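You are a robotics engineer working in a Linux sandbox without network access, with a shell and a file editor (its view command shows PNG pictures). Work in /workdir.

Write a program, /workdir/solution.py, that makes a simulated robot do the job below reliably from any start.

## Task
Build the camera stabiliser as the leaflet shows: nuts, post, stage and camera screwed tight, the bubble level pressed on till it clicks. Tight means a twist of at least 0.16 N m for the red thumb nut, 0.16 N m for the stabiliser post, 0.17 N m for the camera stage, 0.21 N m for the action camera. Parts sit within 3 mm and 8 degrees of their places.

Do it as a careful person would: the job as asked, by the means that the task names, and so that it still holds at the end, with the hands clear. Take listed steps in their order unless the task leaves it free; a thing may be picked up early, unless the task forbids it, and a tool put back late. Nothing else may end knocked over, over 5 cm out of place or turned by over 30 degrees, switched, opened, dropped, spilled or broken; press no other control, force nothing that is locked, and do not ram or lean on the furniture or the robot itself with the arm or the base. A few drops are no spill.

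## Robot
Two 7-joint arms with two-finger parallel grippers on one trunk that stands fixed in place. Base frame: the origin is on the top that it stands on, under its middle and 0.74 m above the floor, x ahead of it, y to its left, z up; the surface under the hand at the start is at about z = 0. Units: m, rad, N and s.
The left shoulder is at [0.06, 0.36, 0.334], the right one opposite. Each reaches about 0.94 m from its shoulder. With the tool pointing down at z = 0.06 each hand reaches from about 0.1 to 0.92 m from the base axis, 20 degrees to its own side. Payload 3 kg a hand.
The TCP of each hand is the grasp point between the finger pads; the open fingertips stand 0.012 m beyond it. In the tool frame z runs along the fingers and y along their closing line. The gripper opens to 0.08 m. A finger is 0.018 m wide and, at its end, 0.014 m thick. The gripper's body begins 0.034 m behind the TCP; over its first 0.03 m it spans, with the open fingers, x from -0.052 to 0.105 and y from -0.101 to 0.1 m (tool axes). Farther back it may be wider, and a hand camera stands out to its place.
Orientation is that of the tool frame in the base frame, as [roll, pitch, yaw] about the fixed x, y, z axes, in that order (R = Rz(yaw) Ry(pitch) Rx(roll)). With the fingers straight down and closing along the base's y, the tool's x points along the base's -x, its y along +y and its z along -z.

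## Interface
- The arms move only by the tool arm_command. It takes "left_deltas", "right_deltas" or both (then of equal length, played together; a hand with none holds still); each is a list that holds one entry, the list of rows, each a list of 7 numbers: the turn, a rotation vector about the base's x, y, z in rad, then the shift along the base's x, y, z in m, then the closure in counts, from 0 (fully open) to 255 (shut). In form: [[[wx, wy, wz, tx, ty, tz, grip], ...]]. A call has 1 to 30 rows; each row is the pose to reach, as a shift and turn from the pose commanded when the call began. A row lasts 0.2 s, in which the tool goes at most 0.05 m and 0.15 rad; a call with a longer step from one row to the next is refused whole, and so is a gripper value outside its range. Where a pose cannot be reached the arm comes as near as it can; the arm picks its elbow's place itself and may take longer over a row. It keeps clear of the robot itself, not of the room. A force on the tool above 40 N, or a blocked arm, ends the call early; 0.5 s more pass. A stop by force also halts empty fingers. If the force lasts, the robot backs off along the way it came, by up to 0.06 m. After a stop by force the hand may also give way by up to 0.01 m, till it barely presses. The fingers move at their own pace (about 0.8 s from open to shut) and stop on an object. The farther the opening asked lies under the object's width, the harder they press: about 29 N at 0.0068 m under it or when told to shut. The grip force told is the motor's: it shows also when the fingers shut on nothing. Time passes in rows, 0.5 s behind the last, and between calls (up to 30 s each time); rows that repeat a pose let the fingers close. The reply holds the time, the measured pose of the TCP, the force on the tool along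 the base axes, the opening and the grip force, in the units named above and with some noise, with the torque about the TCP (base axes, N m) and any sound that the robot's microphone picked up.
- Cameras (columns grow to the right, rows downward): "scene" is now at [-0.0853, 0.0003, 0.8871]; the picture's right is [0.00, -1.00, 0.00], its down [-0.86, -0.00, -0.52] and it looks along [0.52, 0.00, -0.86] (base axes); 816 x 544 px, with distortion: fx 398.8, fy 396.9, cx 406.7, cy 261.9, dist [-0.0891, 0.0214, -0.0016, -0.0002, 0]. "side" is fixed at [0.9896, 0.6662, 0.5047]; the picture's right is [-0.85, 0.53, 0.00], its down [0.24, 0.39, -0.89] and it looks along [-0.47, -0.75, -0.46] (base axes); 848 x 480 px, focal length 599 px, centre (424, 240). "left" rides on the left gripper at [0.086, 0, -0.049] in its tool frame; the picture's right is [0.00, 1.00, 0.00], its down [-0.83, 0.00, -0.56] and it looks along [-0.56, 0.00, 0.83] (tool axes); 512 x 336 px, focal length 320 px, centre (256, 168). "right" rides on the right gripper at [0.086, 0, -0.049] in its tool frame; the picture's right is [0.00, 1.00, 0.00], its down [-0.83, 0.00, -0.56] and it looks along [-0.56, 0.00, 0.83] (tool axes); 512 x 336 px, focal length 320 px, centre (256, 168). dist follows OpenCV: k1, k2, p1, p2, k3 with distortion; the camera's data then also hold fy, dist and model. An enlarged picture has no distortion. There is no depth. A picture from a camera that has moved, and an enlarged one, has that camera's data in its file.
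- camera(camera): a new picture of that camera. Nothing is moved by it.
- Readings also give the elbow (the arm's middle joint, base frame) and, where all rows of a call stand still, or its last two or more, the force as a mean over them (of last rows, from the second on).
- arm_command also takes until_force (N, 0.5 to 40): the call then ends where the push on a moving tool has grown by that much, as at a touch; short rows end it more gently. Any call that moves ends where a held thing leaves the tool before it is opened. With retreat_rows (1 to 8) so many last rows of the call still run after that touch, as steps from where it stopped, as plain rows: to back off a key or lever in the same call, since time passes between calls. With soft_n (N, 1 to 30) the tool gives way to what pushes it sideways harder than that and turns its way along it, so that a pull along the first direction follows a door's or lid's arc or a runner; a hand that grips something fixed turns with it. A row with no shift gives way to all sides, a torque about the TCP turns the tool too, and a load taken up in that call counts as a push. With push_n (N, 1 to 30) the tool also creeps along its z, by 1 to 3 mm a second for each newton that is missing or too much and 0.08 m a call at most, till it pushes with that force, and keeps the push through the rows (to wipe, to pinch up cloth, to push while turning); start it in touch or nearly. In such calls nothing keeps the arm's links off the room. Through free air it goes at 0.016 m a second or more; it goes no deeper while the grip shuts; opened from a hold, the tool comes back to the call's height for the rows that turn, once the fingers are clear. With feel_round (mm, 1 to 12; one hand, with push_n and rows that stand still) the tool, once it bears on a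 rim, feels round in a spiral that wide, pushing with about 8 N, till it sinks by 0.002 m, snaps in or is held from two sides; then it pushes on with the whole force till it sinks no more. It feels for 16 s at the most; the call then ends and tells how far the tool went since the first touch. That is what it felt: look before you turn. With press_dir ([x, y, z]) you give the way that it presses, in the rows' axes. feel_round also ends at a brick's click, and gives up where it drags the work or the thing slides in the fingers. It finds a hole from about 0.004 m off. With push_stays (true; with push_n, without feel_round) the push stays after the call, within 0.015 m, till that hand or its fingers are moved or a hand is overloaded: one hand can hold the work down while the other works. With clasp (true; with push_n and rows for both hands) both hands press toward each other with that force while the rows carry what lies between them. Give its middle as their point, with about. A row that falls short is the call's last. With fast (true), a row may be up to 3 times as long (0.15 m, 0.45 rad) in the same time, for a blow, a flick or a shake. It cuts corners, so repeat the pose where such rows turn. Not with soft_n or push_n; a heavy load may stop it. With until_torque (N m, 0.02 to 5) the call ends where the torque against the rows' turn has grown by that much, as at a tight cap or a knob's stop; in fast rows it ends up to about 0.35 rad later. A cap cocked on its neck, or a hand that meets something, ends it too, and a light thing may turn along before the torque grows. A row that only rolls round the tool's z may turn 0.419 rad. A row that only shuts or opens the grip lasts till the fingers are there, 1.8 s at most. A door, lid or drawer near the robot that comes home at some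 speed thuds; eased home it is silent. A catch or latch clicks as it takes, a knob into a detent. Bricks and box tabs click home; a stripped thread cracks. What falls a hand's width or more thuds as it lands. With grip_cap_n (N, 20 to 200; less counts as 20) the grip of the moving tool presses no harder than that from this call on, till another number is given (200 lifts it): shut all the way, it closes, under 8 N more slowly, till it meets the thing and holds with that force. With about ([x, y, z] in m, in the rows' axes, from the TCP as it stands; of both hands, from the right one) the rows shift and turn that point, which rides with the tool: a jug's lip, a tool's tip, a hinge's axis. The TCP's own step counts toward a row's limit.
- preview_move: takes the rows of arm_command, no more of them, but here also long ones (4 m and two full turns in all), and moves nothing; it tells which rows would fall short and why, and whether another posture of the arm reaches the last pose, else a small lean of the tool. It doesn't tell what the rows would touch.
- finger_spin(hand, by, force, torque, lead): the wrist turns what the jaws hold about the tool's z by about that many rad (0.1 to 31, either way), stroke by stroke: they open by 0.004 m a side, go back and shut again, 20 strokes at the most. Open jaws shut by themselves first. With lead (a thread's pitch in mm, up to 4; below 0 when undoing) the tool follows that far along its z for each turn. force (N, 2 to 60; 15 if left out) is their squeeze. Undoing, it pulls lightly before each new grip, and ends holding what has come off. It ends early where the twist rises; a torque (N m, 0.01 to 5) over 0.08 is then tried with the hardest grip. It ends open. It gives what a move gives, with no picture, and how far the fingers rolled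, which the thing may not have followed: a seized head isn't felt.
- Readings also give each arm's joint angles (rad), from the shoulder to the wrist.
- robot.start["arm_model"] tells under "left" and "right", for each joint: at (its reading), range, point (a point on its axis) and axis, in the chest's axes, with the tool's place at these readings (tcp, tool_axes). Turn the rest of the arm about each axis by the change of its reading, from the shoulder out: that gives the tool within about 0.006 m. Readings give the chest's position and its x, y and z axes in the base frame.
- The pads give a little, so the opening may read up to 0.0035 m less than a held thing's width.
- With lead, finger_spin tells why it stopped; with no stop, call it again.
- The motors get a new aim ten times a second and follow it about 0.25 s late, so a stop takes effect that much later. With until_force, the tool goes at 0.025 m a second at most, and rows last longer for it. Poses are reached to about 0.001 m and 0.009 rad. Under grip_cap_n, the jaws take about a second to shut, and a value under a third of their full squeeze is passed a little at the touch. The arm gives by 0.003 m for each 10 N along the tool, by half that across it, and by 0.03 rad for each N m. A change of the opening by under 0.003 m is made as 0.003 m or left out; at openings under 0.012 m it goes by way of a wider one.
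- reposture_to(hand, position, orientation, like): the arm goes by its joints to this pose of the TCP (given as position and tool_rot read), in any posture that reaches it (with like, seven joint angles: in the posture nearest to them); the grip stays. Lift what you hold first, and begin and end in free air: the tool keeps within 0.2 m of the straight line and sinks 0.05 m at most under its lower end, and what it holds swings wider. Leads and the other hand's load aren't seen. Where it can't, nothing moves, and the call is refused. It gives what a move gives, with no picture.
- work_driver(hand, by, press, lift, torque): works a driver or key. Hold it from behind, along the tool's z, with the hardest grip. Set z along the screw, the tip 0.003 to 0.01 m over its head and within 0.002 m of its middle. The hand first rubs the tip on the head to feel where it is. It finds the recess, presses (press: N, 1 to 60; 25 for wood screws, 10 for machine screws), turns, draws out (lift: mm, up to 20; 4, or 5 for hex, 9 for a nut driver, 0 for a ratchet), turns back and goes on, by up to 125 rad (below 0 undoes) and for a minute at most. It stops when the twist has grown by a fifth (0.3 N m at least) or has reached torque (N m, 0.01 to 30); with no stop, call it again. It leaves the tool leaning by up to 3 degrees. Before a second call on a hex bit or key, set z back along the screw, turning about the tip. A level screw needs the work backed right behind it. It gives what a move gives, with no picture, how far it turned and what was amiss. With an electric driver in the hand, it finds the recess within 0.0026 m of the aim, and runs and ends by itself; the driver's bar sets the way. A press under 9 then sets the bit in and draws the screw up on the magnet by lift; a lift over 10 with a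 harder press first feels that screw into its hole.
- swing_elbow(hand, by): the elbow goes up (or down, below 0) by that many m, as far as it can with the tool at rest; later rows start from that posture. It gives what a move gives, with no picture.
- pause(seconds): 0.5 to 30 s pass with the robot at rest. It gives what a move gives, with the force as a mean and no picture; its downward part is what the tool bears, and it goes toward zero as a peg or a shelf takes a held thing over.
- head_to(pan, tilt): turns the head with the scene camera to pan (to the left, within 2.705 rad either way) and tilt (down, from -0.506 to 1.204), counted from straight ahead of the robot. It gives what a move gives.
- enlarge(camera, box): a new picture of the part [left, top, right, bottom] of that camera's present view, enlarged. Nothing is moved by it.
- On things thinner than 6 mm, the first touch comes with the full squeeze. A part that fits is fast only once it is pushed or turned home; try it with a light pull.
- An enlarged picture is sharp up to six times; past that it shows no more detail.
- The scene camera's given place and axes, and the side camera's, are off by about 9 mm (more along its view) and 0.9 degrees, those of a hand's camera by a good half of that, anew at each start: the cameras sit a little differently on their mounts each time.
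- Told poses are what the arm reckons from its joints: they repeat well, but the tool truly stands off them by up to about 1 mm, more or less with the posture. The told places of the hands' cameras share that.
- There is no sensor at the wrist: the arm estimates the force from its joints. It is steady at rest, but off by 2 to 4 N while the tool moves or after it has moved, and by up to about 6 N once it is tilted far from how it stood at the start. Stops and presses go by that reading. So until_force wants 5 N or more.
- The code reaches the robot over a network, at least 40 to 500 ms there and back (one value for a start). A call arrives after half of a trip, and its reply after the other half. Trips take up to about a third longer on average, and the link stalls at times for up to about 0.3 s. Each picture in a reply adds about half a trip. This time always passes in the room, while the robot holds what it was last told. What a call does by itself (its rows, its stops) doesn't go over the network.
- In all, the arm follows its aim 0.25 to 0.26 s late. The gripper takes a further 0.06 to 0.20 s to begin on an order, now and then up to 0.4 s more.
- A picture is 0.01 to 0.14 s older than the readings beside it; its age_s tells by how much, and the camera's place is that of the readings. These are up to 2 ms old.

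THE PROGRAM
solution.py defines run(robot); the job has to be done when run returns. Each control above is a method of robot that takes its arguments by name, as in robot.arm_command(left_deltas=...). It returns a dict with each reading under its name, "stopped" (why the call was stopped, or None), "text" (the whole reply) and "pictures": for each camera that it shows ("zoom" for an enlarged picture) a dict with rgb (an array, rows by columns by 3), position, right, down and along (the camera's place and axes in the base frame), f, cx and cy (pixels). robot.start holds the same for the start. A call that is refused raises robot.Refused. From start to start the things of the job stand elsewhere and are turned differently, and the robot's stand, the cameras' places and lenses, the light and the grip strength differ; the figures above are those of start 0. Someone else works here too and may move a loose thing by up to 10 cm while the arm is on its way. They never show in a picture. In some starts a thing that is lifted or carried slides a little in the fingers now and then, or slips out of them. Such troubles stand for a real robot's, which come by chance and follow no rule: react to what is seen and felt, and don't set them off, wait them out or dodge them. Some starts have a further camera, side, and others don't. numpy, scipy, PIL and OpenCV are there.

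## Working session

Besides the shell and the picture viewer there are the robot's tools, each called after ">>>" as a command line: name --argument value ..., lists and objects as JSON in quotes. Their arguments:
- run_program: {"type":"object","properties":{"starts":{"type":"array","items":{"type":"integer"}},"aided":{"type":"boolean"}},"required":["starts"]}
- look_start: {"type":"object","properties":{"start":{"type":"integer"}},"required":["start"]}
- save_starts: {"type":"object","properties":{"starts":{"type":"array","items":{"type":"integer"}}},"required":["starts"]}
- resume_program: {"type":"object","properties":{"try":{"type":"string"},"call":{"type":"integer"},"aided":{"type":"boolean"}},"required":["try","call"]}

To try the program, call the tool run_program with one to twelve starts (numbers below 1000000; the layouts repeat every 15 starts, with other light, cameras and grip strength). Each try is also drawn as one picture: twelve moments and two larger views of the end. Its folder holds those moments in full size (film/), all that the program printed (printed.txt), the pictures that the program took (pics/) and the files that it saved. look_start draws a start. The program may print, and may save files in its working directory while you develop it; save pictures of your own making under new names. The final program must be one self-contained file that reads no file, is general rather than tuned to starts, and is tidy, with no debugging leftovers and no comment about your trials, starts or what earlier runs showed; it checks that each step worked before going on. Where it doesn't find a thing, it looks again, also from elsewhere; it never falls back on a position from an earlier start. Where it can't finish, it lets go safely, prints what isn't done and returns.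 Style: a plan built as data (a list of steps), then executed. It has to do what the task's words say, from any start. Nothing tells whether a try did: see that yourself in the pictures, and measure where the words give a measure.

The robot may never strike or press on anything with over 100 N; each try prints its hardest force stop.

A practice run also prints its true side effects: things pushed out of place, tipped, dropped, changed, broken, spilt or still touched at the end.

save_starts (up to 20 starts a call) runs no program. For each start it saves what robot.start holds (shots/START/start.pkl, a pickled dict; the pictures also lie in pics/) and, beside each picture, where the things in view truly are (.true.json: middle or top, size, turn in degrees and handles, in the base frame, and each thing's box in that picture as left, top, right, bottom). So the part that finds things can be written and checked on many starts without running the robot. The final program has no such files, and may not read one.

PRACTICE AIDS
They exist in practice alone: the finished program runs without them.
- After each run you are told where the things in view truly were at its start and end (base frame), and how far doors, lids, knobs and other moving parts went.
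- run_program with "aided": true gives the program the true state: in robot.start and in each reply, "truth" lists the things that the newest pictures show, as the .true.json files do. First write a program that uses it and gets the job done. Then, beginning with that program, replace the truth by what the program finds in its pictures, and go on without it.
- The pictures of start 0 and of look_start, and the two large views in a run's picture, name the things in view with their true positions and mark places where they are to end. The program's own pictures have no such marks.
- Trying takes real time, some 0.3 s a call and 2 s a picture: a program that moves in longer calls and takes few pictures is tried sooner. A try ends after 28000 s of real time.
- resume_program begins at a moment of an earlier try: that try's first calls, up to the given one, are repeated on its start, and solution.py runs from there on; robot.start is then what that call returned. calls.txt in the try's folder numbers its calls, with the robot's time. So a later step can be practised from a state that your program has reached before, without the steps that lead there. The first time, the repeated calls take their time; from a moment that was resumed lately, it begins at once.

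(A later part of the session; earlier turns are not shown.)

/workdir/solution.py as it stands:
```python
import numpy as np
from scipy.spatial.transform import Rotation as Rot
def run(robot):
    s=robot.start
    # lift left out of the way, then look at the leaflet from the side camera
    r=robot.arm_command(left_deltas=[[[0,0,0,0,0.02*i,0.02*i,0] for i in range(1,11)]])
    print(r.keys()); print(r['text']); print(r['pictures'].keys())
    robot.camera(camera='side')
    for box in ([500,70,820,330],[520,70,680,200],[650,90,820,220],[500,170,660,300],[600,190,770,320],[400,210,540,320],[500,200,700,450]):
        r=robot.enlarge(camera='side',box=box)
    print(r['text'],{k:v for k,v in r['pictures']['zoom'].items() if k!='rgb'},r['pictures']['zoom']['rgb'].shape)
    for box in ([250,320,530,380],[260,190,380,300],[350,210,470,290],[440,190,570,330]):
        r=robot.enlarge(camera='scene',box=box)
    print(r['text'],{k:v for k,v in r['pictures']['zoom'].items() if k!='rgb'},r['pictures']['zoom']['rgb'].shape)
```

>>> run_program --starts '[0]'

```text
start 0: the program ran to its end; ended at 4 s after 13 calls; force stops 0; side effects: none; picture: runs/003_start0/film.png
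truly, at the start (base frame, m): large counterweight middle [0.311, -0.319, 0.005], turned -131.0 degrees; large counterweight middle [0.411, -0.161, 0.017], turned -104.0 degrees; small counterweight middle [0.495, -0.149, 0.017], turned 82.0 degrees; large counterweight middle [0.621, -0.231, 0.017], turned -150.0 degrees; large counterweight middle [0.571, -0.392, 0.005], turned 117.0 degrees; small counterweight middle [0.426, -0.358, 0.013], turned 2.0 degrees; bearing ring middle [0.671, -0.051, 0.012], turned -159.0 degrees; gimbal handle middle [0.395, 0.27, 0.052], turned -147.0 degrees; top collar middle [0.641, 0.302, 0.018], turned -47.0 degrees; red thumb nut middle [0.374, -0.051, 0.019], turned -92.0 degrees; red thumb nut middle [0.331, -0.241, 0.013], turned 81.0 degrees; stabiliser post middle [0.41, 0.2, 0.095], turned 90.0 degrees; camera stage middle [0.484, 0.296, 0.026], turned 102.0 degrees; action camera middle [0.551, 0.274, 0.032], turned 89.0 degrees; bubble level middle [0.655, 0.109, 0.019], turned -105.0 degrees; stabiliser foot middle [0.495, 0.0, 0.039], turned 90.0 degrees
truly, at the end (base frame, m): large counterweight middle [0.311, -0.319, 0.005], turned -131.0 degrees; large counterweight middle [0.411, -0.161, 0.017], turned -104.0 degrees; small counterweight middle [0.495, -0.149, 0.017], turned 82.0 degrees; large counterweight middle [0.621, -0.231, 0.017], turned -150.0 degrees; large counterweight middle [0.571, -0.392, 0.005], turned 117.0 degrees; small counterweight middle [0.426, -0.358, 0.013], turned 2.0 degrees; bearing ring middle [0.671, -0.051, 0.012], turned -159.0 degrees; gimbal handle middle [0.395, 0.27, 0.052], turned -147.0 degrees; top collar middle [0.641, 0.302, 0.018], turned -47.0 degrees; red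 thumb nut middle [0.374, -0.051, 0.019], turned -92.0 degrees; red thumb nut middle [0.331, -0.241, 0.013], turned 81.0 degrees; stabiliser post middle [0.41, 0.2, 0.095], turned 90.0 degrees; camera stage middle [0.484, 0.296, 0.026], turned 102.0 degrees; action camera middle [0.551, 0.274, 0.032], turned 89.0 degrees; bubble level middle [0.655, 0.109, 0.019], turned -105.0 degrees; stabiliser foot middle [0.495, 0.0, 0.039], turned 90.0 degrees
dict_keys(['stopped', 'text', 'time', 'left_position', 'left_tool_rot', 'left_wrist_force', 'left_ft_torque', 'left_finger_gap', 'left_grip_force', 'left_joint angles', 'left_elbow', 'right_position', 'right_tool_rot', 'right_wrist_force', 'right_ft_torque', 'right_finger_gap', 'right_grip_force', 'right_joint angles', 'right_elbow', "left joints allow a turn about the tool's z of", 'chest position', 'chest axes', 'head pan, tilt', 'pictures'])
time: 2.6
left_position: [0.5895, 0.4357, 0.4739]
left_tool_rot: [-3.14, 0.0, -3.14]
left_wrist_force: [0.0, -0.2, -1.0]
left_ft_torque: [0.0, -0.09, -0.07]
left_finger_gap: 0.0799
left_grip_force: 0.1
left_joint angles: [-0.028, -0.087, -0.11, 1.805, -0.007, 1.424, -0.134]
left_elbow: [0.1141, 0.371, 0.656]
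right_position: [0.6041, -0.2707, 0.2778]
right_tool_rot: [-3.141, 0.0, 3.14]
right_wrist_force: [-0.1, -0.1, 0.0]
right_ft_torque: [-0.01, -0.02, 0.03]
right_finger_gap: 0.0799
right_grip_force: 0.1
right_joint angles: [0.091, 0.068, 0.073, 2.129, -0.007, 0.942, 0.169]
right_elbow: [0.163, -0.3451, 0.6437]
left joints allow a turn about the tool's z of: [3.491, -2.094]
chest position: [-0.0001, -0.0, 0.3341]
chest axes: [[1.0, 0.0, 0.0], [0.0, 1.0, 0.0], [0.0, 0.0, 1.0]]
head pan, tilt: [0.005, 1.026]
dict_keys([])
1.92 times; it has an f, cx and cy of its own {'position': array([0.9896, 0.6662, 0.5047]), 'right': array([-0.8479,  0.5302,  0.    ]), 'down': array([ 0.2432,  0.3889, -0.8886]), 'along': array([-0.4711, -0.7534, -0.4586]), 'f': 1150.4, 'cx': 86.1, 'cy': 76.8, 'age_s': 0.055} (480, 848, 3)
3.78 times; it has an f, cx and cy of its own {'position': array([-8.530e-02,  3.000e-04,  8.871e-01]), 'right': array([ 0.0044, -1.    ,  0.    ]), 'down': array([-0.8551, -0.0038, -0.5185]), 'along': array([ 0.5185,  0.0023, -0.8551]), 'f': 1509.2, 'cx': 30.2, 'cy': 277.5, 'age_s': 0.038} (542, 816, 3)
```

```bash
cd /workdir; ls runs/003_start0 runs/003_start0/pics; cat runs/003_start0/calls.txt
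```

```text
runs/003_start0:
calls.txt
film
film.png
pics
printed.txt
solution.py

runs/003_start0/pics:
000_left.json
000_left.png
000_right.json
000_right.png
000_scene.json
000_scene.png
000_side.json
000_side.png
002_side.json
002_side.png
003_zoom.json
003_zoom.png
004_zoom.json
004_zoom.png
005_zoom.json
005_zoom.png
006_zoom.json
006_zoom.png
007_zoom.json
007_zoom.png
008_zoom.json
008_zoom.png
009_zoom.json
009_zoom.png
010_zoom.json
010_zoom.png
011_zoom.json
011_zoom.png
012_zoom.json
012_zoom.png
013_zoom.json
013_zoom.png
1 2.6 s arm_command
2 2.6 s camera
3 2.7 s enlarge
4 2.8 s enlarge
5 2.9 s enlarge
6 3.0 s enlarge
7 3.1 s enlarge
8 3.2 s enlarge
9 3.3 s enlarge
10 3.4 s enlarge
11 3.5 s enlarge
12 3.6 s enlarge
13 3.7 s enlarge
```

View /workdir/runs/003_start0/pics/003_zoom.png

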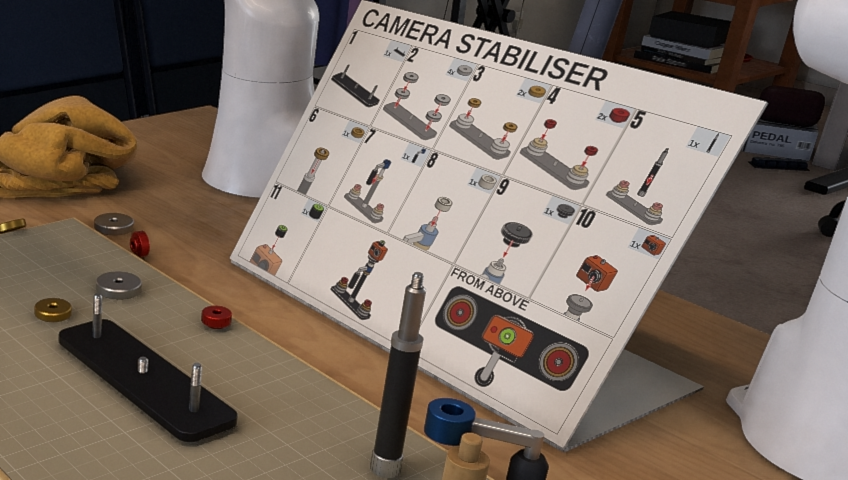

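View /workdir/runs/003_start0/pics/004_zoom.png

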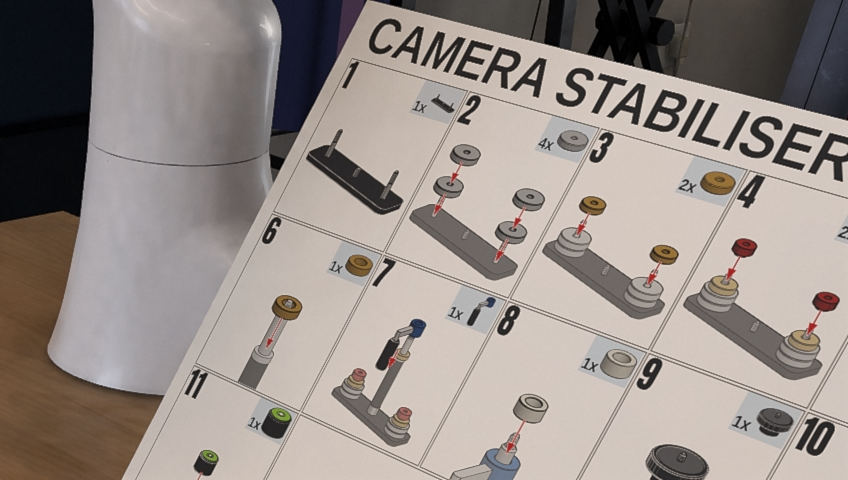

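View /workdir/runs/003_start0/pics/009_zoom.png

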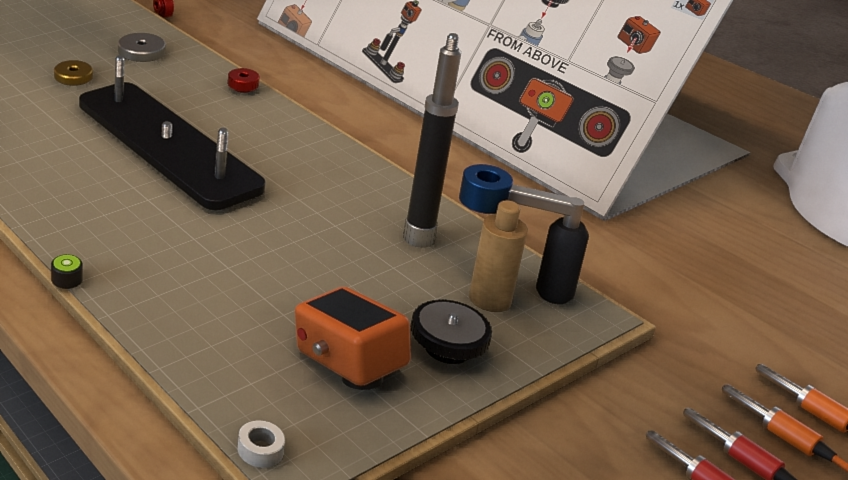

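View /workdir/runs/003_start0/film.png

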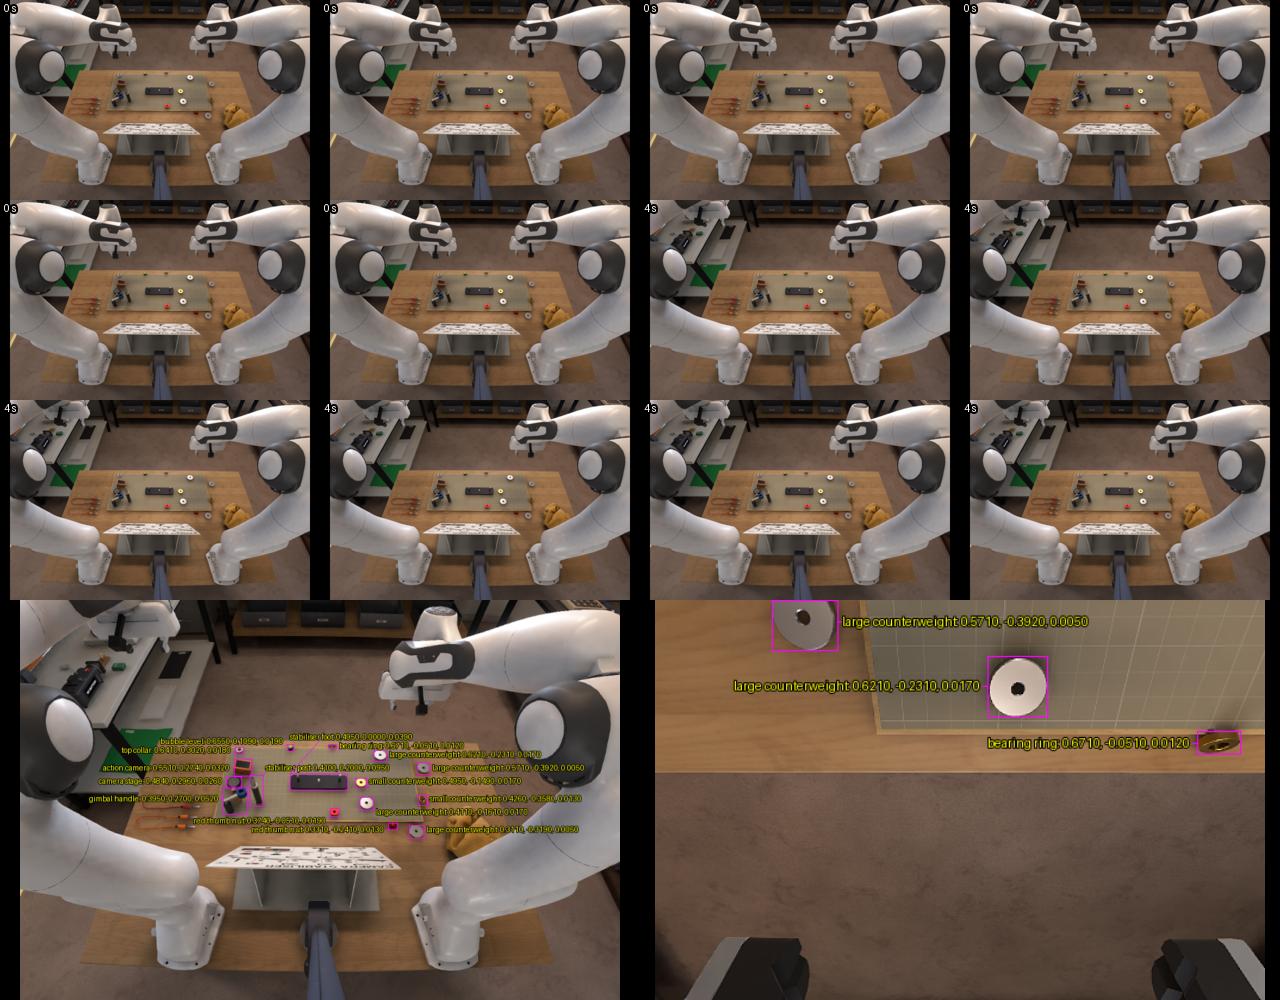

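```bash
cd /workdir; python3 -c "
import pickle
for s in range(15):
    d=pickle.load(open(f'shots/{s}/start.pkl','rb'))
    print(s,[(c,p['rgb'].shape[:2],p['f'],p['cx'],p['cy'],'dist' in p) for c,p in d['pictures'].items()], d['chest position'], d['chest axes'][0])
"
mkdir -p dev; cat > dev/lib0.py <<'E'
import numpy as np, pickle, time
from scipy.spatial.transform import Rotation as Rot
def rz(a): return Rot.from_rotvec([0,0,a]).as_matrix()
def ry(a): return Rot.from_rotvec([0,a,0]).as_matrix()
def rx(a): return Rot.from_rotvec([a,0,0]).as_matrix()
DOWN=np.diag([-1.,1,-1])
D=np.deg2rad
CAMP=np.array([0.086,0,-0.049]); CAMA=np.array([-0.5622,0,0.827])
class Arm:
    def __init__(s,robot,side):
        s.robot=robot; s.side=side; s.read(robot.start); s.sync(); s.grip=0 if s.gap>0.078 else 255
    def read(s,r):
        s.r=r
        s.mp=np.array(r[s.side+'_position']); s.mR=Rot.from_euler('xyz',r[s.side+'_tool_rot']).as_matrix()
        s.F=np.array(r[s.side+'_wrist_force']); s.T=np.array(r[s.side+'_ft_torque']); s.gap=r[s.side+'_finger_gap']; s.gf=r[s.side+'_grip_force']; s.q=np.array(r[s.side+'_joint angles'])
    def sync(s): s.p=s.mp.copy(); s.R=s.mR.copy()
    def show(s,tag=''):
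        t=s.r['text'].split('\n'); extra=[l for l in t if not l.startswith(('left_','right_','chest','head pan','time','left joints','right joints'))]
        print(tag,s.side,'t',s.r.get('time'),'p',s.mp,'F',s.F,'T',s.T,'gap',s.gap,'gf',s.gf,'stop',s.r['stopped'],extra)
    def move(s,p=None,R=None,grip=None,step=0.04,astep=0.14,hold=0,**kw):
        p=s.p if p is None else np.array(p,float); R=s.R if R is None else R
        if grip is not None: s.grip=grip
        while True:
            d=p-s.p; w=Rot.from_matrix(R@s.R.T).as_rotvec()
            n=max(1,int(np.ceil(max(np.linalg.norm(d)/step,np.linalg.norm(w)/astep))))
            m=min(n,30-hold)
            rows=[[*(w*i/n),*(d*i/n),s.grip] for i in range(1,m+1)]
            if m==n: rows+=[rows[-1]]*hold
            r=s.robot.arm_command(**{s.side+'_deltas':[[[float(x) for x in row] for row in rows]]},**kw)
            s.read(r)
            if r['stopped'] or 'push_n' in kw: s.sync(); return r
            s.p=s.p+d*m/n; s.R=Rot.from_rotvec(w*m/n).as_matrix()@s.R
            if m==n: return r
    def aim(s,target,dist,yaw,tilt=0):
        R=rz(yaw)@ry(-tilt)@DOWN
        return np.array(target)-R@(CAMA*dist+CAMP),R
    def look(s,box=None):
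        if box is None: return s.robot.camera(camera=s.side)['pictures'][s.side]
        return s.robot.enlarge(camera=s.side,box=[int(b) for b in box])['pictures']['zoom']
def counts(gap): return float(np.clip(255*(1-gap/0.08),0,255))
E
cat > dev/e1.py <<'E'
def run(robot):
    L=Arm(robot,'left'); Rr=Arm(robot,'right')
    Rr.move([0.55,-0.35,0.35])
    L.move([0.55,0.25,0.35])
    for sign in (1,-1):
        print(robot.preview_move(left_deltas=[[[0,0,sign*3.1,0,0,0,0]]])['text'])
    L.move(R=rz(D(-90))@DOWN); L.move(R=rz(D(-178))@DOWN); L.show(); print(L.q)
    p,R=L.aim([0.25,0,0.11],0.40,D(-180),D(25)); print(p)
    L.move(p,R); L.show(); print(L.q)
    L.look()
    for box in ([80,40,260,160],[250,40,430,160],[80,130,260,250],[250,130,430,250],[80,200,260,320],[250,200,430,320],[300,200,420,280]):
        L.look(box)
E
cat dev/lib0.py dev/e1.py > solution.py
```

```text
0 [('scene', (544, 816), 398.8, 406.7, 261.9, True), ('right', (336, 512), 320.1, 256.0, 168.0, False), ('left', (336, 512), 320.1, 256.0, 168.0, False), ('side', (480, 848), 599.2, 424.0, 240.0, False)] [-0.0001, -0.0, 0.3341] [1.0, 0.0, 0.0]
1 [('scene', (544, 816), 446.2, 406.7, 261.9, True), ('right', (336, 512), 320.1, 256.0, 168.0, False), ('left', (336, 512), 320.1, 256.0, 168.0, False), ('side', (480, 848), 627.8, 424.0, 240.0, False)] [-0.0001, -0.0, 0.3339] [1.0, 0.0, 0.0]
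2 [('scene', (544, 816), 432.2, 406.7, 261.9, True), ('right', (336, 512), 320.1, 256.0, 168.0, False), ('left', (336, 512), 320.1, 256.0, 168.0, False), ('side', (480, 848), 659.4, 424.0, 240.0, False)] [0.0001, -0.0001, 0.3341] [1.0, 0.0004, 0.0]
3 [('scene', (544, 816), 425.5, 406.7, 261.9, True), ('right', (336, 512), 320.1, 256.0, 168.0, False), ('left', (336, 512), 320.1, 256.0, 168.0, False), ('side', (480, 848), 659.4, 424.0, 240.0, False)] [0.0001, -0.0, 0.3342] [1.0, 0.0, 0.0]
4 [('scene', (544, 816), 474.1, 406.7, 261.9, True), ('right', (336, 512), 320.1, 256.0, 168.0, False), ('left', (336, 512), 320.1, 256.0, 168.0, False), ('side', (480, 848), 659.4, 424.0, 240.0, False)] [0.0, 0.0, 0.3339] [1.0, 0.0, 0.0]
5 [('scene', (544, 816), 474.0, 406.7, 261.9, True), ('right', (336, 512), 320.1, 256.0, 168.0, False), ('left', (336, 512), 320.1, 256.0, 168.0, False), ('side', (480, 848), 659.4, 424.0, 240.0, False)] [-0.0, -0.0, 0.3339] [1.0, 0.0004, 0.0]
6 [('scene', (544, 816), 372.0, 406.7, 261.9, True), ('right', (336, 512), 320.1, 256.0, 168.0, False), ('left', (336, 512), 320.1, 256.0, 168.0, False), ('side', (480, 848), 659.4, 424.0, 240.0, False)] [0.0001, 0.0001, 0.3338] [1.0, 0.0004, 0.0]
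7 [('scene', (544, 816), 483.2, 406.7, 261.9, True), ('right', (336, 512), 320.1, 256.0, 168.0, False), ('left', (336, 512), 320.1, 256.0, 168.0, False), ('side', (480, 848), 653.7, 424.0, 240.0, False)] [0.0001, -0.0001, 0.3341] [1.0, 0.0, 0.0]
8 [('scene', (544, 816), 376.3, 406.7, 261.9, True), ('right', (336, 512), 320.1, 256.0, 168.0, False), ('left', (336, 512), 320.1, 256.0, 168.0, False), ('side', (480, 848), 659.4, 424.0, 240.0, False)] [-0.0001, -0.0001, 0.3342] [1.0, 0.0004, 0.0]
9 [('scene', (544, 816), 393.7, 406.7, 261.9, True), ('right', (336, 512), 320.1, 256.0, 168.0, False), ('left', (336, 512), 320.1, 256.0, 168.0, False), ('side', (480, 848), 659.4, 424.0, 240.0, False)] [-0.0001, 0.0001, 0.3341] [1.0, 0.0, 0.0]
10 [('scene', (544, 816), 365.8, 406.7, 261.9, True), ('right', (336, 512), 320.1, 256.0, 168.0, False), ('left', (336, 512), 320.1, 256.0, 168.0, False), ('side', (480, 848), 658.6, 424.0, 240.0, False)] [0.0003, 0.0002, 0.3339] [1.0, 0.0004, 0.0]
11 [('scene', (544, 816), 411.3, 406.7, 261.9, True), ('right', (336, 512), 320.1, 256.0, 168.0, False), ('left', (336, 512), 320.1, 256.0, 168.0, False), ('side', (480, 848), 659.4, 424.0, 240.0, False)] [0.0001, 0.0, 0.3341] [1.0, 0.0, 0.0]
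12 [('scene', (544, 816), 398.5, 406.7, 261.9, True), ('right', (336, 512), 320.1, 256.0, 168.0, False), ('left', (336, 512), 320.1, 256.0, 168.0, False), ('side', (480, 848), 659.4, 424.0, 240.0, False)] [0.0, -0.0001, 0.334] [1.0, 0.0004, 0.0]
13 [('scene', (544, 816), 436.6, 406.7, 261.9, True), ('right', (336, 512), 320.1, 256.0, 168.0, False), ('left', (336, 512), 320.1, 256.0, 168.0, False), ('side', (480, 848), 659.4, 424.0, 240.0, False)] [-0.0, 0.0002, 0.3339] [1.0, 0.0004, 0.0]
14 [('scene', (544, 816), 448.2, 406.7, 261.9, True), ('right', (336, 512), 320.1, 256.0, 168.0, False), ('left', (336, 512), 320.1, 256.0, 168.0, False), ('side', (480, 848), 659.4, 424.0, 240.0, False)] [-0.0001, 0.0001, 0.3339] [1.0, 0.0, 0.0]
```

>>> run_program --starts '[0]'

```text
start 0: the program ran to its end; ended at 12 s after 15 calls; force stops 0; side effects: none; picture: runs/004_start0/film.png
truly, at the start (base frame, m): large counterweight middle [0.311, -0.319, 0.005], turned -131.0 degrees; large counterweight middle [0.411, -0.161, 0.017], turned -104.0 degrees; small counterweight middle [0.495, -0.149, 0.017], turned 82.0 degrees; large counterweight middle [0.621, -0.231, 0.017], turned -150.0 degrees; large counterweight middle [0.571, -0.392, 0.005], turned 117.0 degrees; small counterweight middle [0.426, -0.358, 0.013], turned 2.0 degrees; bearing ring middle [0.671, -0.051, 0.012], turned -159.0 degrees; gimbal handle middle [0.395, 0.27, 0.052], turned -147.0 degrees; top collar middle [0.641, 0.302, 0.018], turned -47.0 degrees; red thumb nut middle [0.374, -0.051, 0.019], turned -92.0 degrees; red thumb nut middle [0.331, -0.241, 0.013], turned 81.0 degrees; stabiliser post middle [0.41, 0.2, 0.095], turned 90.0 degrees; camera stage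 middle [0.484, 0.296, 0.026], turned 102.0 degrees; action camera middle [0.551, 0.274, 0.032], turned 89.0 degrees; bubble level middle [0.655, 0.109, 0.019], turned -105.0 degrees; stabiliser foot middle [0.495, 0.0, 0.039], turned 90.0 degrees
truly, at the end (base frame, m): large counterweight middle [0.311, -0.319, 0.005], turned -131.0 degrees; large counterweight middle [0.411, -0.161, 0.017], turned -104.0 degrees; small counterweight middle [0.495, -0.149, 0.017], turned 82.0 degrees; large counterweight middle [0.621, -0.231, 0.017], turned -150.0 degrees; large counterweight middle [0.571, -0.392, 0.005], turned 117.0 degrees; small counterweight middle [0.426, -0.358, 0.013], turned 2.0 degrees; bearing ring middle [0.671, -0.051, 0.012], turned -159.0 degrees; gimbal handle middle [0.395, 0.27, 0.052], turned -147.0 degrees; top collar middle [0.641, 0.302, 0.018], turned -47.0 degrees; red thumb nut middle [0.374, -0.051, 0.019], turned -92.0 degrees; red thumb nut middle [0.331, -0.241, 0.013], turned 81.0 degrees; stabiliser post middle [0.41, 0.2, 0.095], turned 90.0 degrees; camera stage middle [0.484, 0.296, 0.026], turned 102.0 degrees; action camera middle [0.551, 0.274, 0.032], turned 89.0 degrees; bubble level middle [0.655, 0.109, 0.019], turned -105.0 degrees; stabiliser foot middle [0.495, 0.0, 0.039], turned 90.0 degrees
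left hand would fall short: row 1 (row 1: joint 2, 7 at its end (1 is at the shoulder); short by 0.002 m and 0.332 rad; another posture of the arm reaches the last pose)
every row is in reach
 left t 8.4 p [0.5498 0.2501 0.3498] F [ 0.7  0.5 -1.1] T [0.   0.03 0.09] gap 0.0799 gf 0.0 stop None []
[ 0.332 -0.152 -0.106  2.196 -0.021  1.094 -2.873]
[4.94961852e-01 2.99991748e-17 3.06704310e-01]
 left t 11.1 p [ 4.951e-01 -2.000e-04  3.072e-01] F [-0.9 -1.2  0. ] T [ 0.18 -0.11  0.05] gap 0.0799 gf 0.0 stop None []
[ 0.51   0.288  0.108  1.719  0.218  1.494 -2.576]
```

```bash
cd /workdir; ls runs/004_start0/pics; cat > dev/mont.py <<'E'
import sys,cv2,numpy as np,glob
# usage: mont.py out cols scale files...
out=sys.argv[1]; cols=int(sys.argv[2]); sc=float(sys.argv[3]); fs=sys.argv[4:]
ims=[cv2.imread(f) for f in fs]
h,w=ims[0].shape[:2]; h=int(h*sc); w=int(w*sc)
T=[]
for f,im in zip(fs,ims):
    im=cv2.resize(im,(w,h),interpolation=cv2.INTER_AREA if sc<1 else cv2.INTER_CUBIC)
    cv2.putText(im,f.split('/')[-1][:-4],(3,12),0,0.4,(0,255,255),1); T.append(im)
while len(T)%cols: T.append(np.zeros_like(T[0]))
cv2.imwrite(out,np.vstack([np.hstack(T[i:i+cols]) for i in range(0,len(T),cols)]))
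E
python3 dev/mont.py tmp/m.png 2 1.3 runs/004_start0/pics/0{08,09,10,11,12,13,14,15}_{left,zoom}.png 2>/dev/null || python3 dev/mont.py tmp/m.png 2 1.3 $(ls runs/004_start0/pics/*.png | grep -v 000_)
```

```text
000_left.json
000_left.png
000_right.json
000_right.png
000_scene.json
000_scene.png
000_side.json
000_side.png
010_left.json
010_left.png
011_zoom.json
011_zoom.png
012_zoom.json
012_zoom.png
013_zoom.json
013_zoom.png
014_zoom.json
014_zoom.png
015_zoom.json
015_zoom.png
016_zoom.json
016_zoom.png
017_zoom.json
017_zoom.png
```

View /workdir/tmp/m.png

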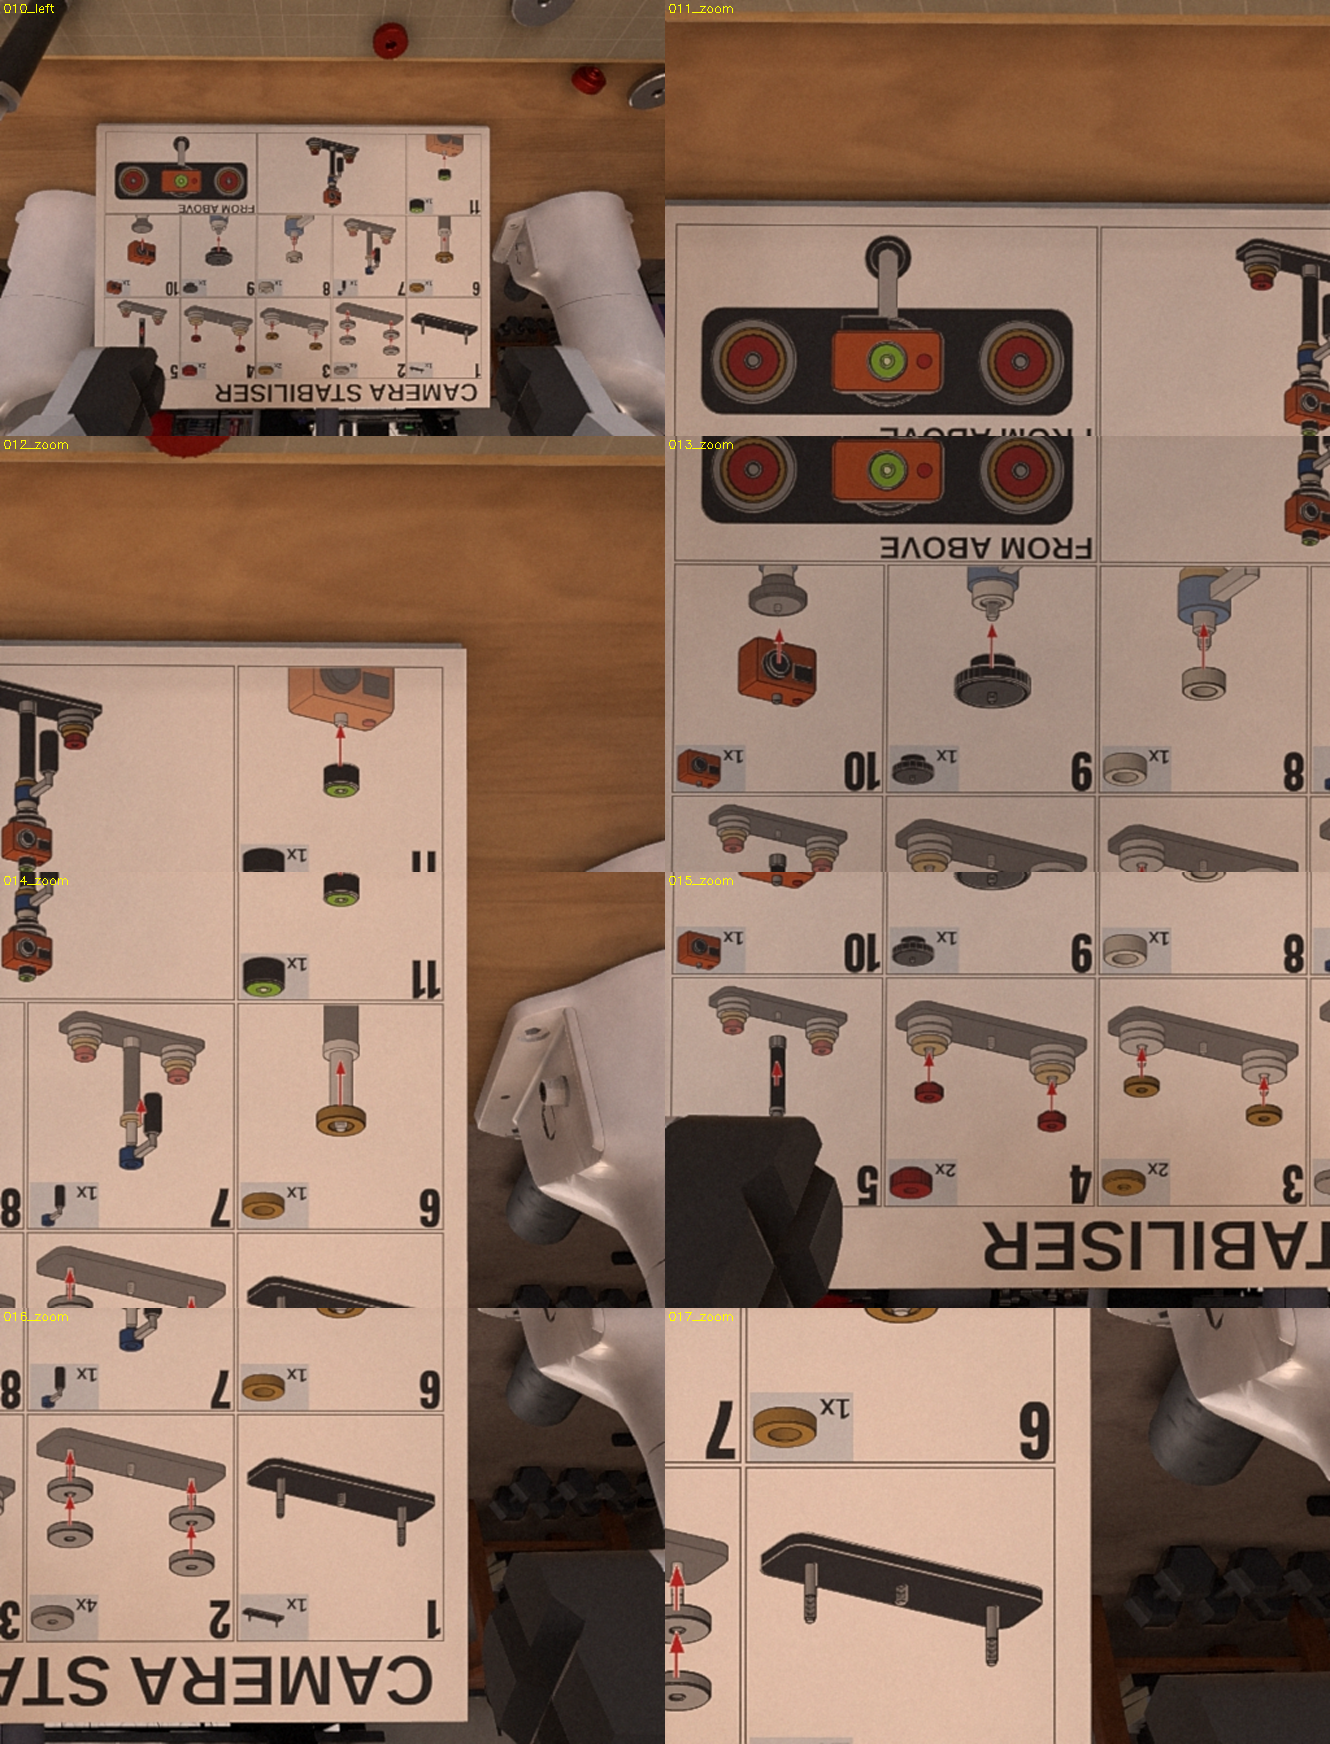

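```bash
cd /workdir; cat > dev/e2.py <<'E'
def zoomat(A,P,size):
    R=A.mR; c=A.mp+R@CAMP; al=R@CAMA; ri=R[:,1]; dn=np.cross(al,ri)
    v=np.array(P)-c; z=v@al; u=256+320.1*(v@ri)/z; w=168+320.1*(v@dn)/z
    h=max(28,320.1*size/z/2); wd=h*512/336
    u=np.clip(u,wd,512-wd); w=np.clip(w,h,336-h)
    return A.look([u-wd,w-h,u+wd,w+h])
def run(robot):
    L=Arm(robot,'left'); Rr=Arm(robot,'right')
    log=[]
    def shot(A,tag,pic): log.append((tag,A.side,A.mp.copy(),A.mR.copy(),pic))
    L.move([0.5,0.4,0.35])
    for yaw,tilt,dist in ((0,0,0.25),(60,0,0.25),(120,0,0.25),(170,0,0.25),(-60,0,0.25),(0,-25,0.30),(0,25,0.28),(0,0,0.36),(90,25,0.28)):
        p,R=Rr.aim([0.495,-0.03,0.012],dist,D(yaw),D(tilt))
        if yaw==-60: Rr.move(R=rz(D(50))@DOWN)
        Rr.move(p,R,hold=2); Rr.show(); shot(Rr,'cal',Rr.look())
        if yaw in (0,120) and tilt>=0 and dist<0.3:
            for P in ([0.495,-0.07,0.045],[0.495,0,0.03]): shot(Rr,'foot',zoomat(Rr,P,0.06))
    for P in ([0.374,-0.051,0.019],[0.331,-0.241,0.013],[0.495,-0.149,0.017],[0.411,-0.161,0.017],[0.671,-0.051,0.012]):
        for yaw in (90,150) if P[0]<0.4 else (0,90):
            p,R=Rr.aim(P,0.2,D(yaw),0); Rr.move(p,R,hold=2); shot(Rr,'part',zoomat(Rr,P,0.05))
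    Rr.move([0.5,-0.4,0.35],DOWN)
    for yaw,tilt,dist in ((0,0,0.25),(-60,0,0.25),(-120,0,0.25),(-170,0,0.25),(0,-25,0.30),(0,25,0.28),(0,0,0.36)):
        p,R=L.aim([0.52,0.0,0.012],dist,D(yaw),D(tilt)); p[2]+=0.06
        L.move(p,R,hold=2); L.show(); shot(L,'cal',L.look())
    pickle.dump(log,open('log.pkl','wb'))
E
cat dev/lib0.py dev/e2.py > solution.py
```

```text
(no output)
```

>>> run_program --starts '[0]'

```text
start 0: the program ran to its end; ended at 87 s after 61 calls; force stops 0; side effects: none; picture: runs/005_start0/film.png
truly, at the start (base frame, m): large counterweight middle [0.311, -0.319, 0.005], turned -131.0 degrees; large counterweight middle [0.411, -0.161, 0.017], turned -104.0 degrees; small counterweight middle [0.495, -0.149, 0.017], turned 82.0 degrees; large counterweight middle [0.621, -0.231, 0.017], turned -150.0 degrees; large counterweight middle [0.571, -0.392, 0.005], turned 117.0 degrees; small counterweight middle [0.426, -0.358, 0.013], turned 2.0 degrees; bearing ring middle [0.671, -0.051, 0.012], turned -159.0 degrees; gimbal handle middle [0.395, 0.27, 0.052], turned -147.0 degrees; top collar middle [0.641, 0.302, 0.018], turned -47.0 degrees; red thumb nut middle [0.374, -0.051, 0.019], turned -92.0 degrees; red thumb nut middle [0.331, -0.241, 0.013], turned 81.0 degrees; stabiliser post middle [0.41, 0.2, 0.095], turned 90.0 degrees; camera stage middle [0.484, 0.296, 0.026], turned 102.0 degrees; action camera middle [0.551, 0.274, 0.032], turned 89.0 degrees; bubble level middle [0.655, 0.109, 0.019], turned -105.0 degrees; stabiliser foot middle [0.495, 0.0, 0.039], turned 90.0 degrees
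truly, at the end (base frame, m): large counterweight middle [0.311, -0.319, 0.005], turned -131.0 degrees; large counterweight middle [0.411, -0.161, 0.017], turned -104.0 degrees; small counterweight middle [0.495, -0.149, 0.017], turned 82.0 degrees; large counterweight middle [0.621, -0.231, 0.017], turned -150.0 degrees; large counterweight middle [0.571, -0.392, 0.005], turned 117.0 degrees; small counterweight middle [0.426, -0.358, 0.013], turned 2.0 degrees; bearing ring middle [0.671, -0.051, 0.012], turned -159.0 degrees; gimbal handle middle [0.395, 0.27, 0.052], turned -147.0 degrees; top collar middle [0.641, 0.302, 0.018], turned -47.0 degrees; red thumb nut middle [0.374, -0.051, 0.019], turned -92.0 degrees; red thumb nut middle [0.331, -0.241, 0.013], turned 81.0 degrees; stabiliser post middle [0.41, 0.2, 0.095], turned 90.0 degrees; camera stage middle [0.484, 0.296, 0.026], turned 102.0 degrees; action camera middle [0.551, 0.274, 0.032], turned 89.0 degrees; bubble level middle [0.655, 0.109, 0.019], turned -105.0 degrees; stabiliser foot middle [0.495, 0.0, 0.039], turned 90.0 degrees
 right t 4.3 p [ 0.4404 -0.0295  0.1701] F [ 1.8 -1.   0.3] T [ 0.11 -0.02  0.07] gap 0.0799 gf 0.1 stop None []
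 right t 7.2 p [ 0.4681 -0.0775  0.1698] F [0.2 0.  0.5] T [ 0.08  0.15 -0.11] gap 0.0799 gf 0.1 stop None []
 right t 9.8 p [ 0.5223 -0.0768  0.1702] F [-1.1 -0.6  3. ] T [-0.04 -0.02 -0.07] gap 0.0799 gf 0.1 stop None []
 right t 12.4 p [ 0.5484 -0.039   0.1699] F [0.2 1.3 2.1] T [-0.21  0.06 -0.1 ] gap 0.0799 gf 0.1 stop None []
 right t 19.9 p [0.4682 0.0174 0.1698] F [-0.9 -1.2  0.6] T [ 0.09 -0.18 -0.15] gap 0.0799 gf 0.1 stop None []
 right t 22.7 p [ 0.5046 -0.0304  0.2276] F [ 0.  -0.1  1.3] T [-0.01  0.   -0.14] gap 0.0799 gf 0.1 stop None []
 right t 25.2 p [ 0.3528 -0.03    0.1474] F [0.4 0.4 2.1] T [-0.05  0.32 -0.13] gap 0.0799 gf 0.1 stop None []
 right t 27.2 p [ 0.3788 -0.0294  0.2611] F [-0.5 -1.5  0.2] T [ 0.12 -0.02 -0.2 ] gap 0.0799 gf 0.1 stop None []
 right t 30.7 p [ 0.495  -0.1717  0.1477] F [0.1 1.1 1.4] T [-0.11  0.27 -0.04] gap 0.0799 gf 0.1 stop None []
 left t 69.3 p [ 4.653e-01 -1.000e-04  2.294e-01] F [ 0.2  0.7 -0.5] T [-0.12 -0.04  0.  ] gap 0.0799 gf 0.0 stop None []
 left t 72.0 p [0.4933 0.0464 0.2295] F [ 0.3 -2.5 -0.2] T [ 0.23 -0.13  0.12] gap 0.0799 gf 0.0 stop None []
 left t 74.6 p [0.5469 0.0471 0.2296] F [-0.5 -0.2 -0.3] T [ 0.02 -0.14 -0.07] gap 0.0799 gf 0.1 stop None []
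 left t 77.1 p [0.5739 0.0094 0.2295] F [ 0.   0.5 -1. ] T [-0.08  0.02 -0.05] gap 0.0799 gf 0.0 stop None []
 left t 82.5 p [ 0.5291 -0.0009  0.2871] F [ 0.2 -1.2  0.4] T [ 0.24 -0.08 -0.1 ] gap 0.0799 gf 0.1 stop None []
 left t 85.0 p [ 0.3784 -0.0005  0.207 ] F [ 0.5 -0.2 -0.7] T [-0.06 -0.18 -0.01] gap 0.0799 gf 0.1 stop None []
 left t 86.8 p [ 4.030e-01 -3.000e-04  3.211e-01] F [ 0.8 -0.6 -0.3] T [ 0.03  0.08 -0.06] gap 0.0799 gf 0.0 stop None []
```

```bash
cd /workdir; d=$(ls -d runs/* | tail -1); ls $d; python3 dev/mont.py tmp/m.png 4 0.75 $(ls $d/pics/*.png | grep -v 000_)
```

```text
calls.txt
film
film.png
log.pkl
pics
printed.txt
solution.py
```

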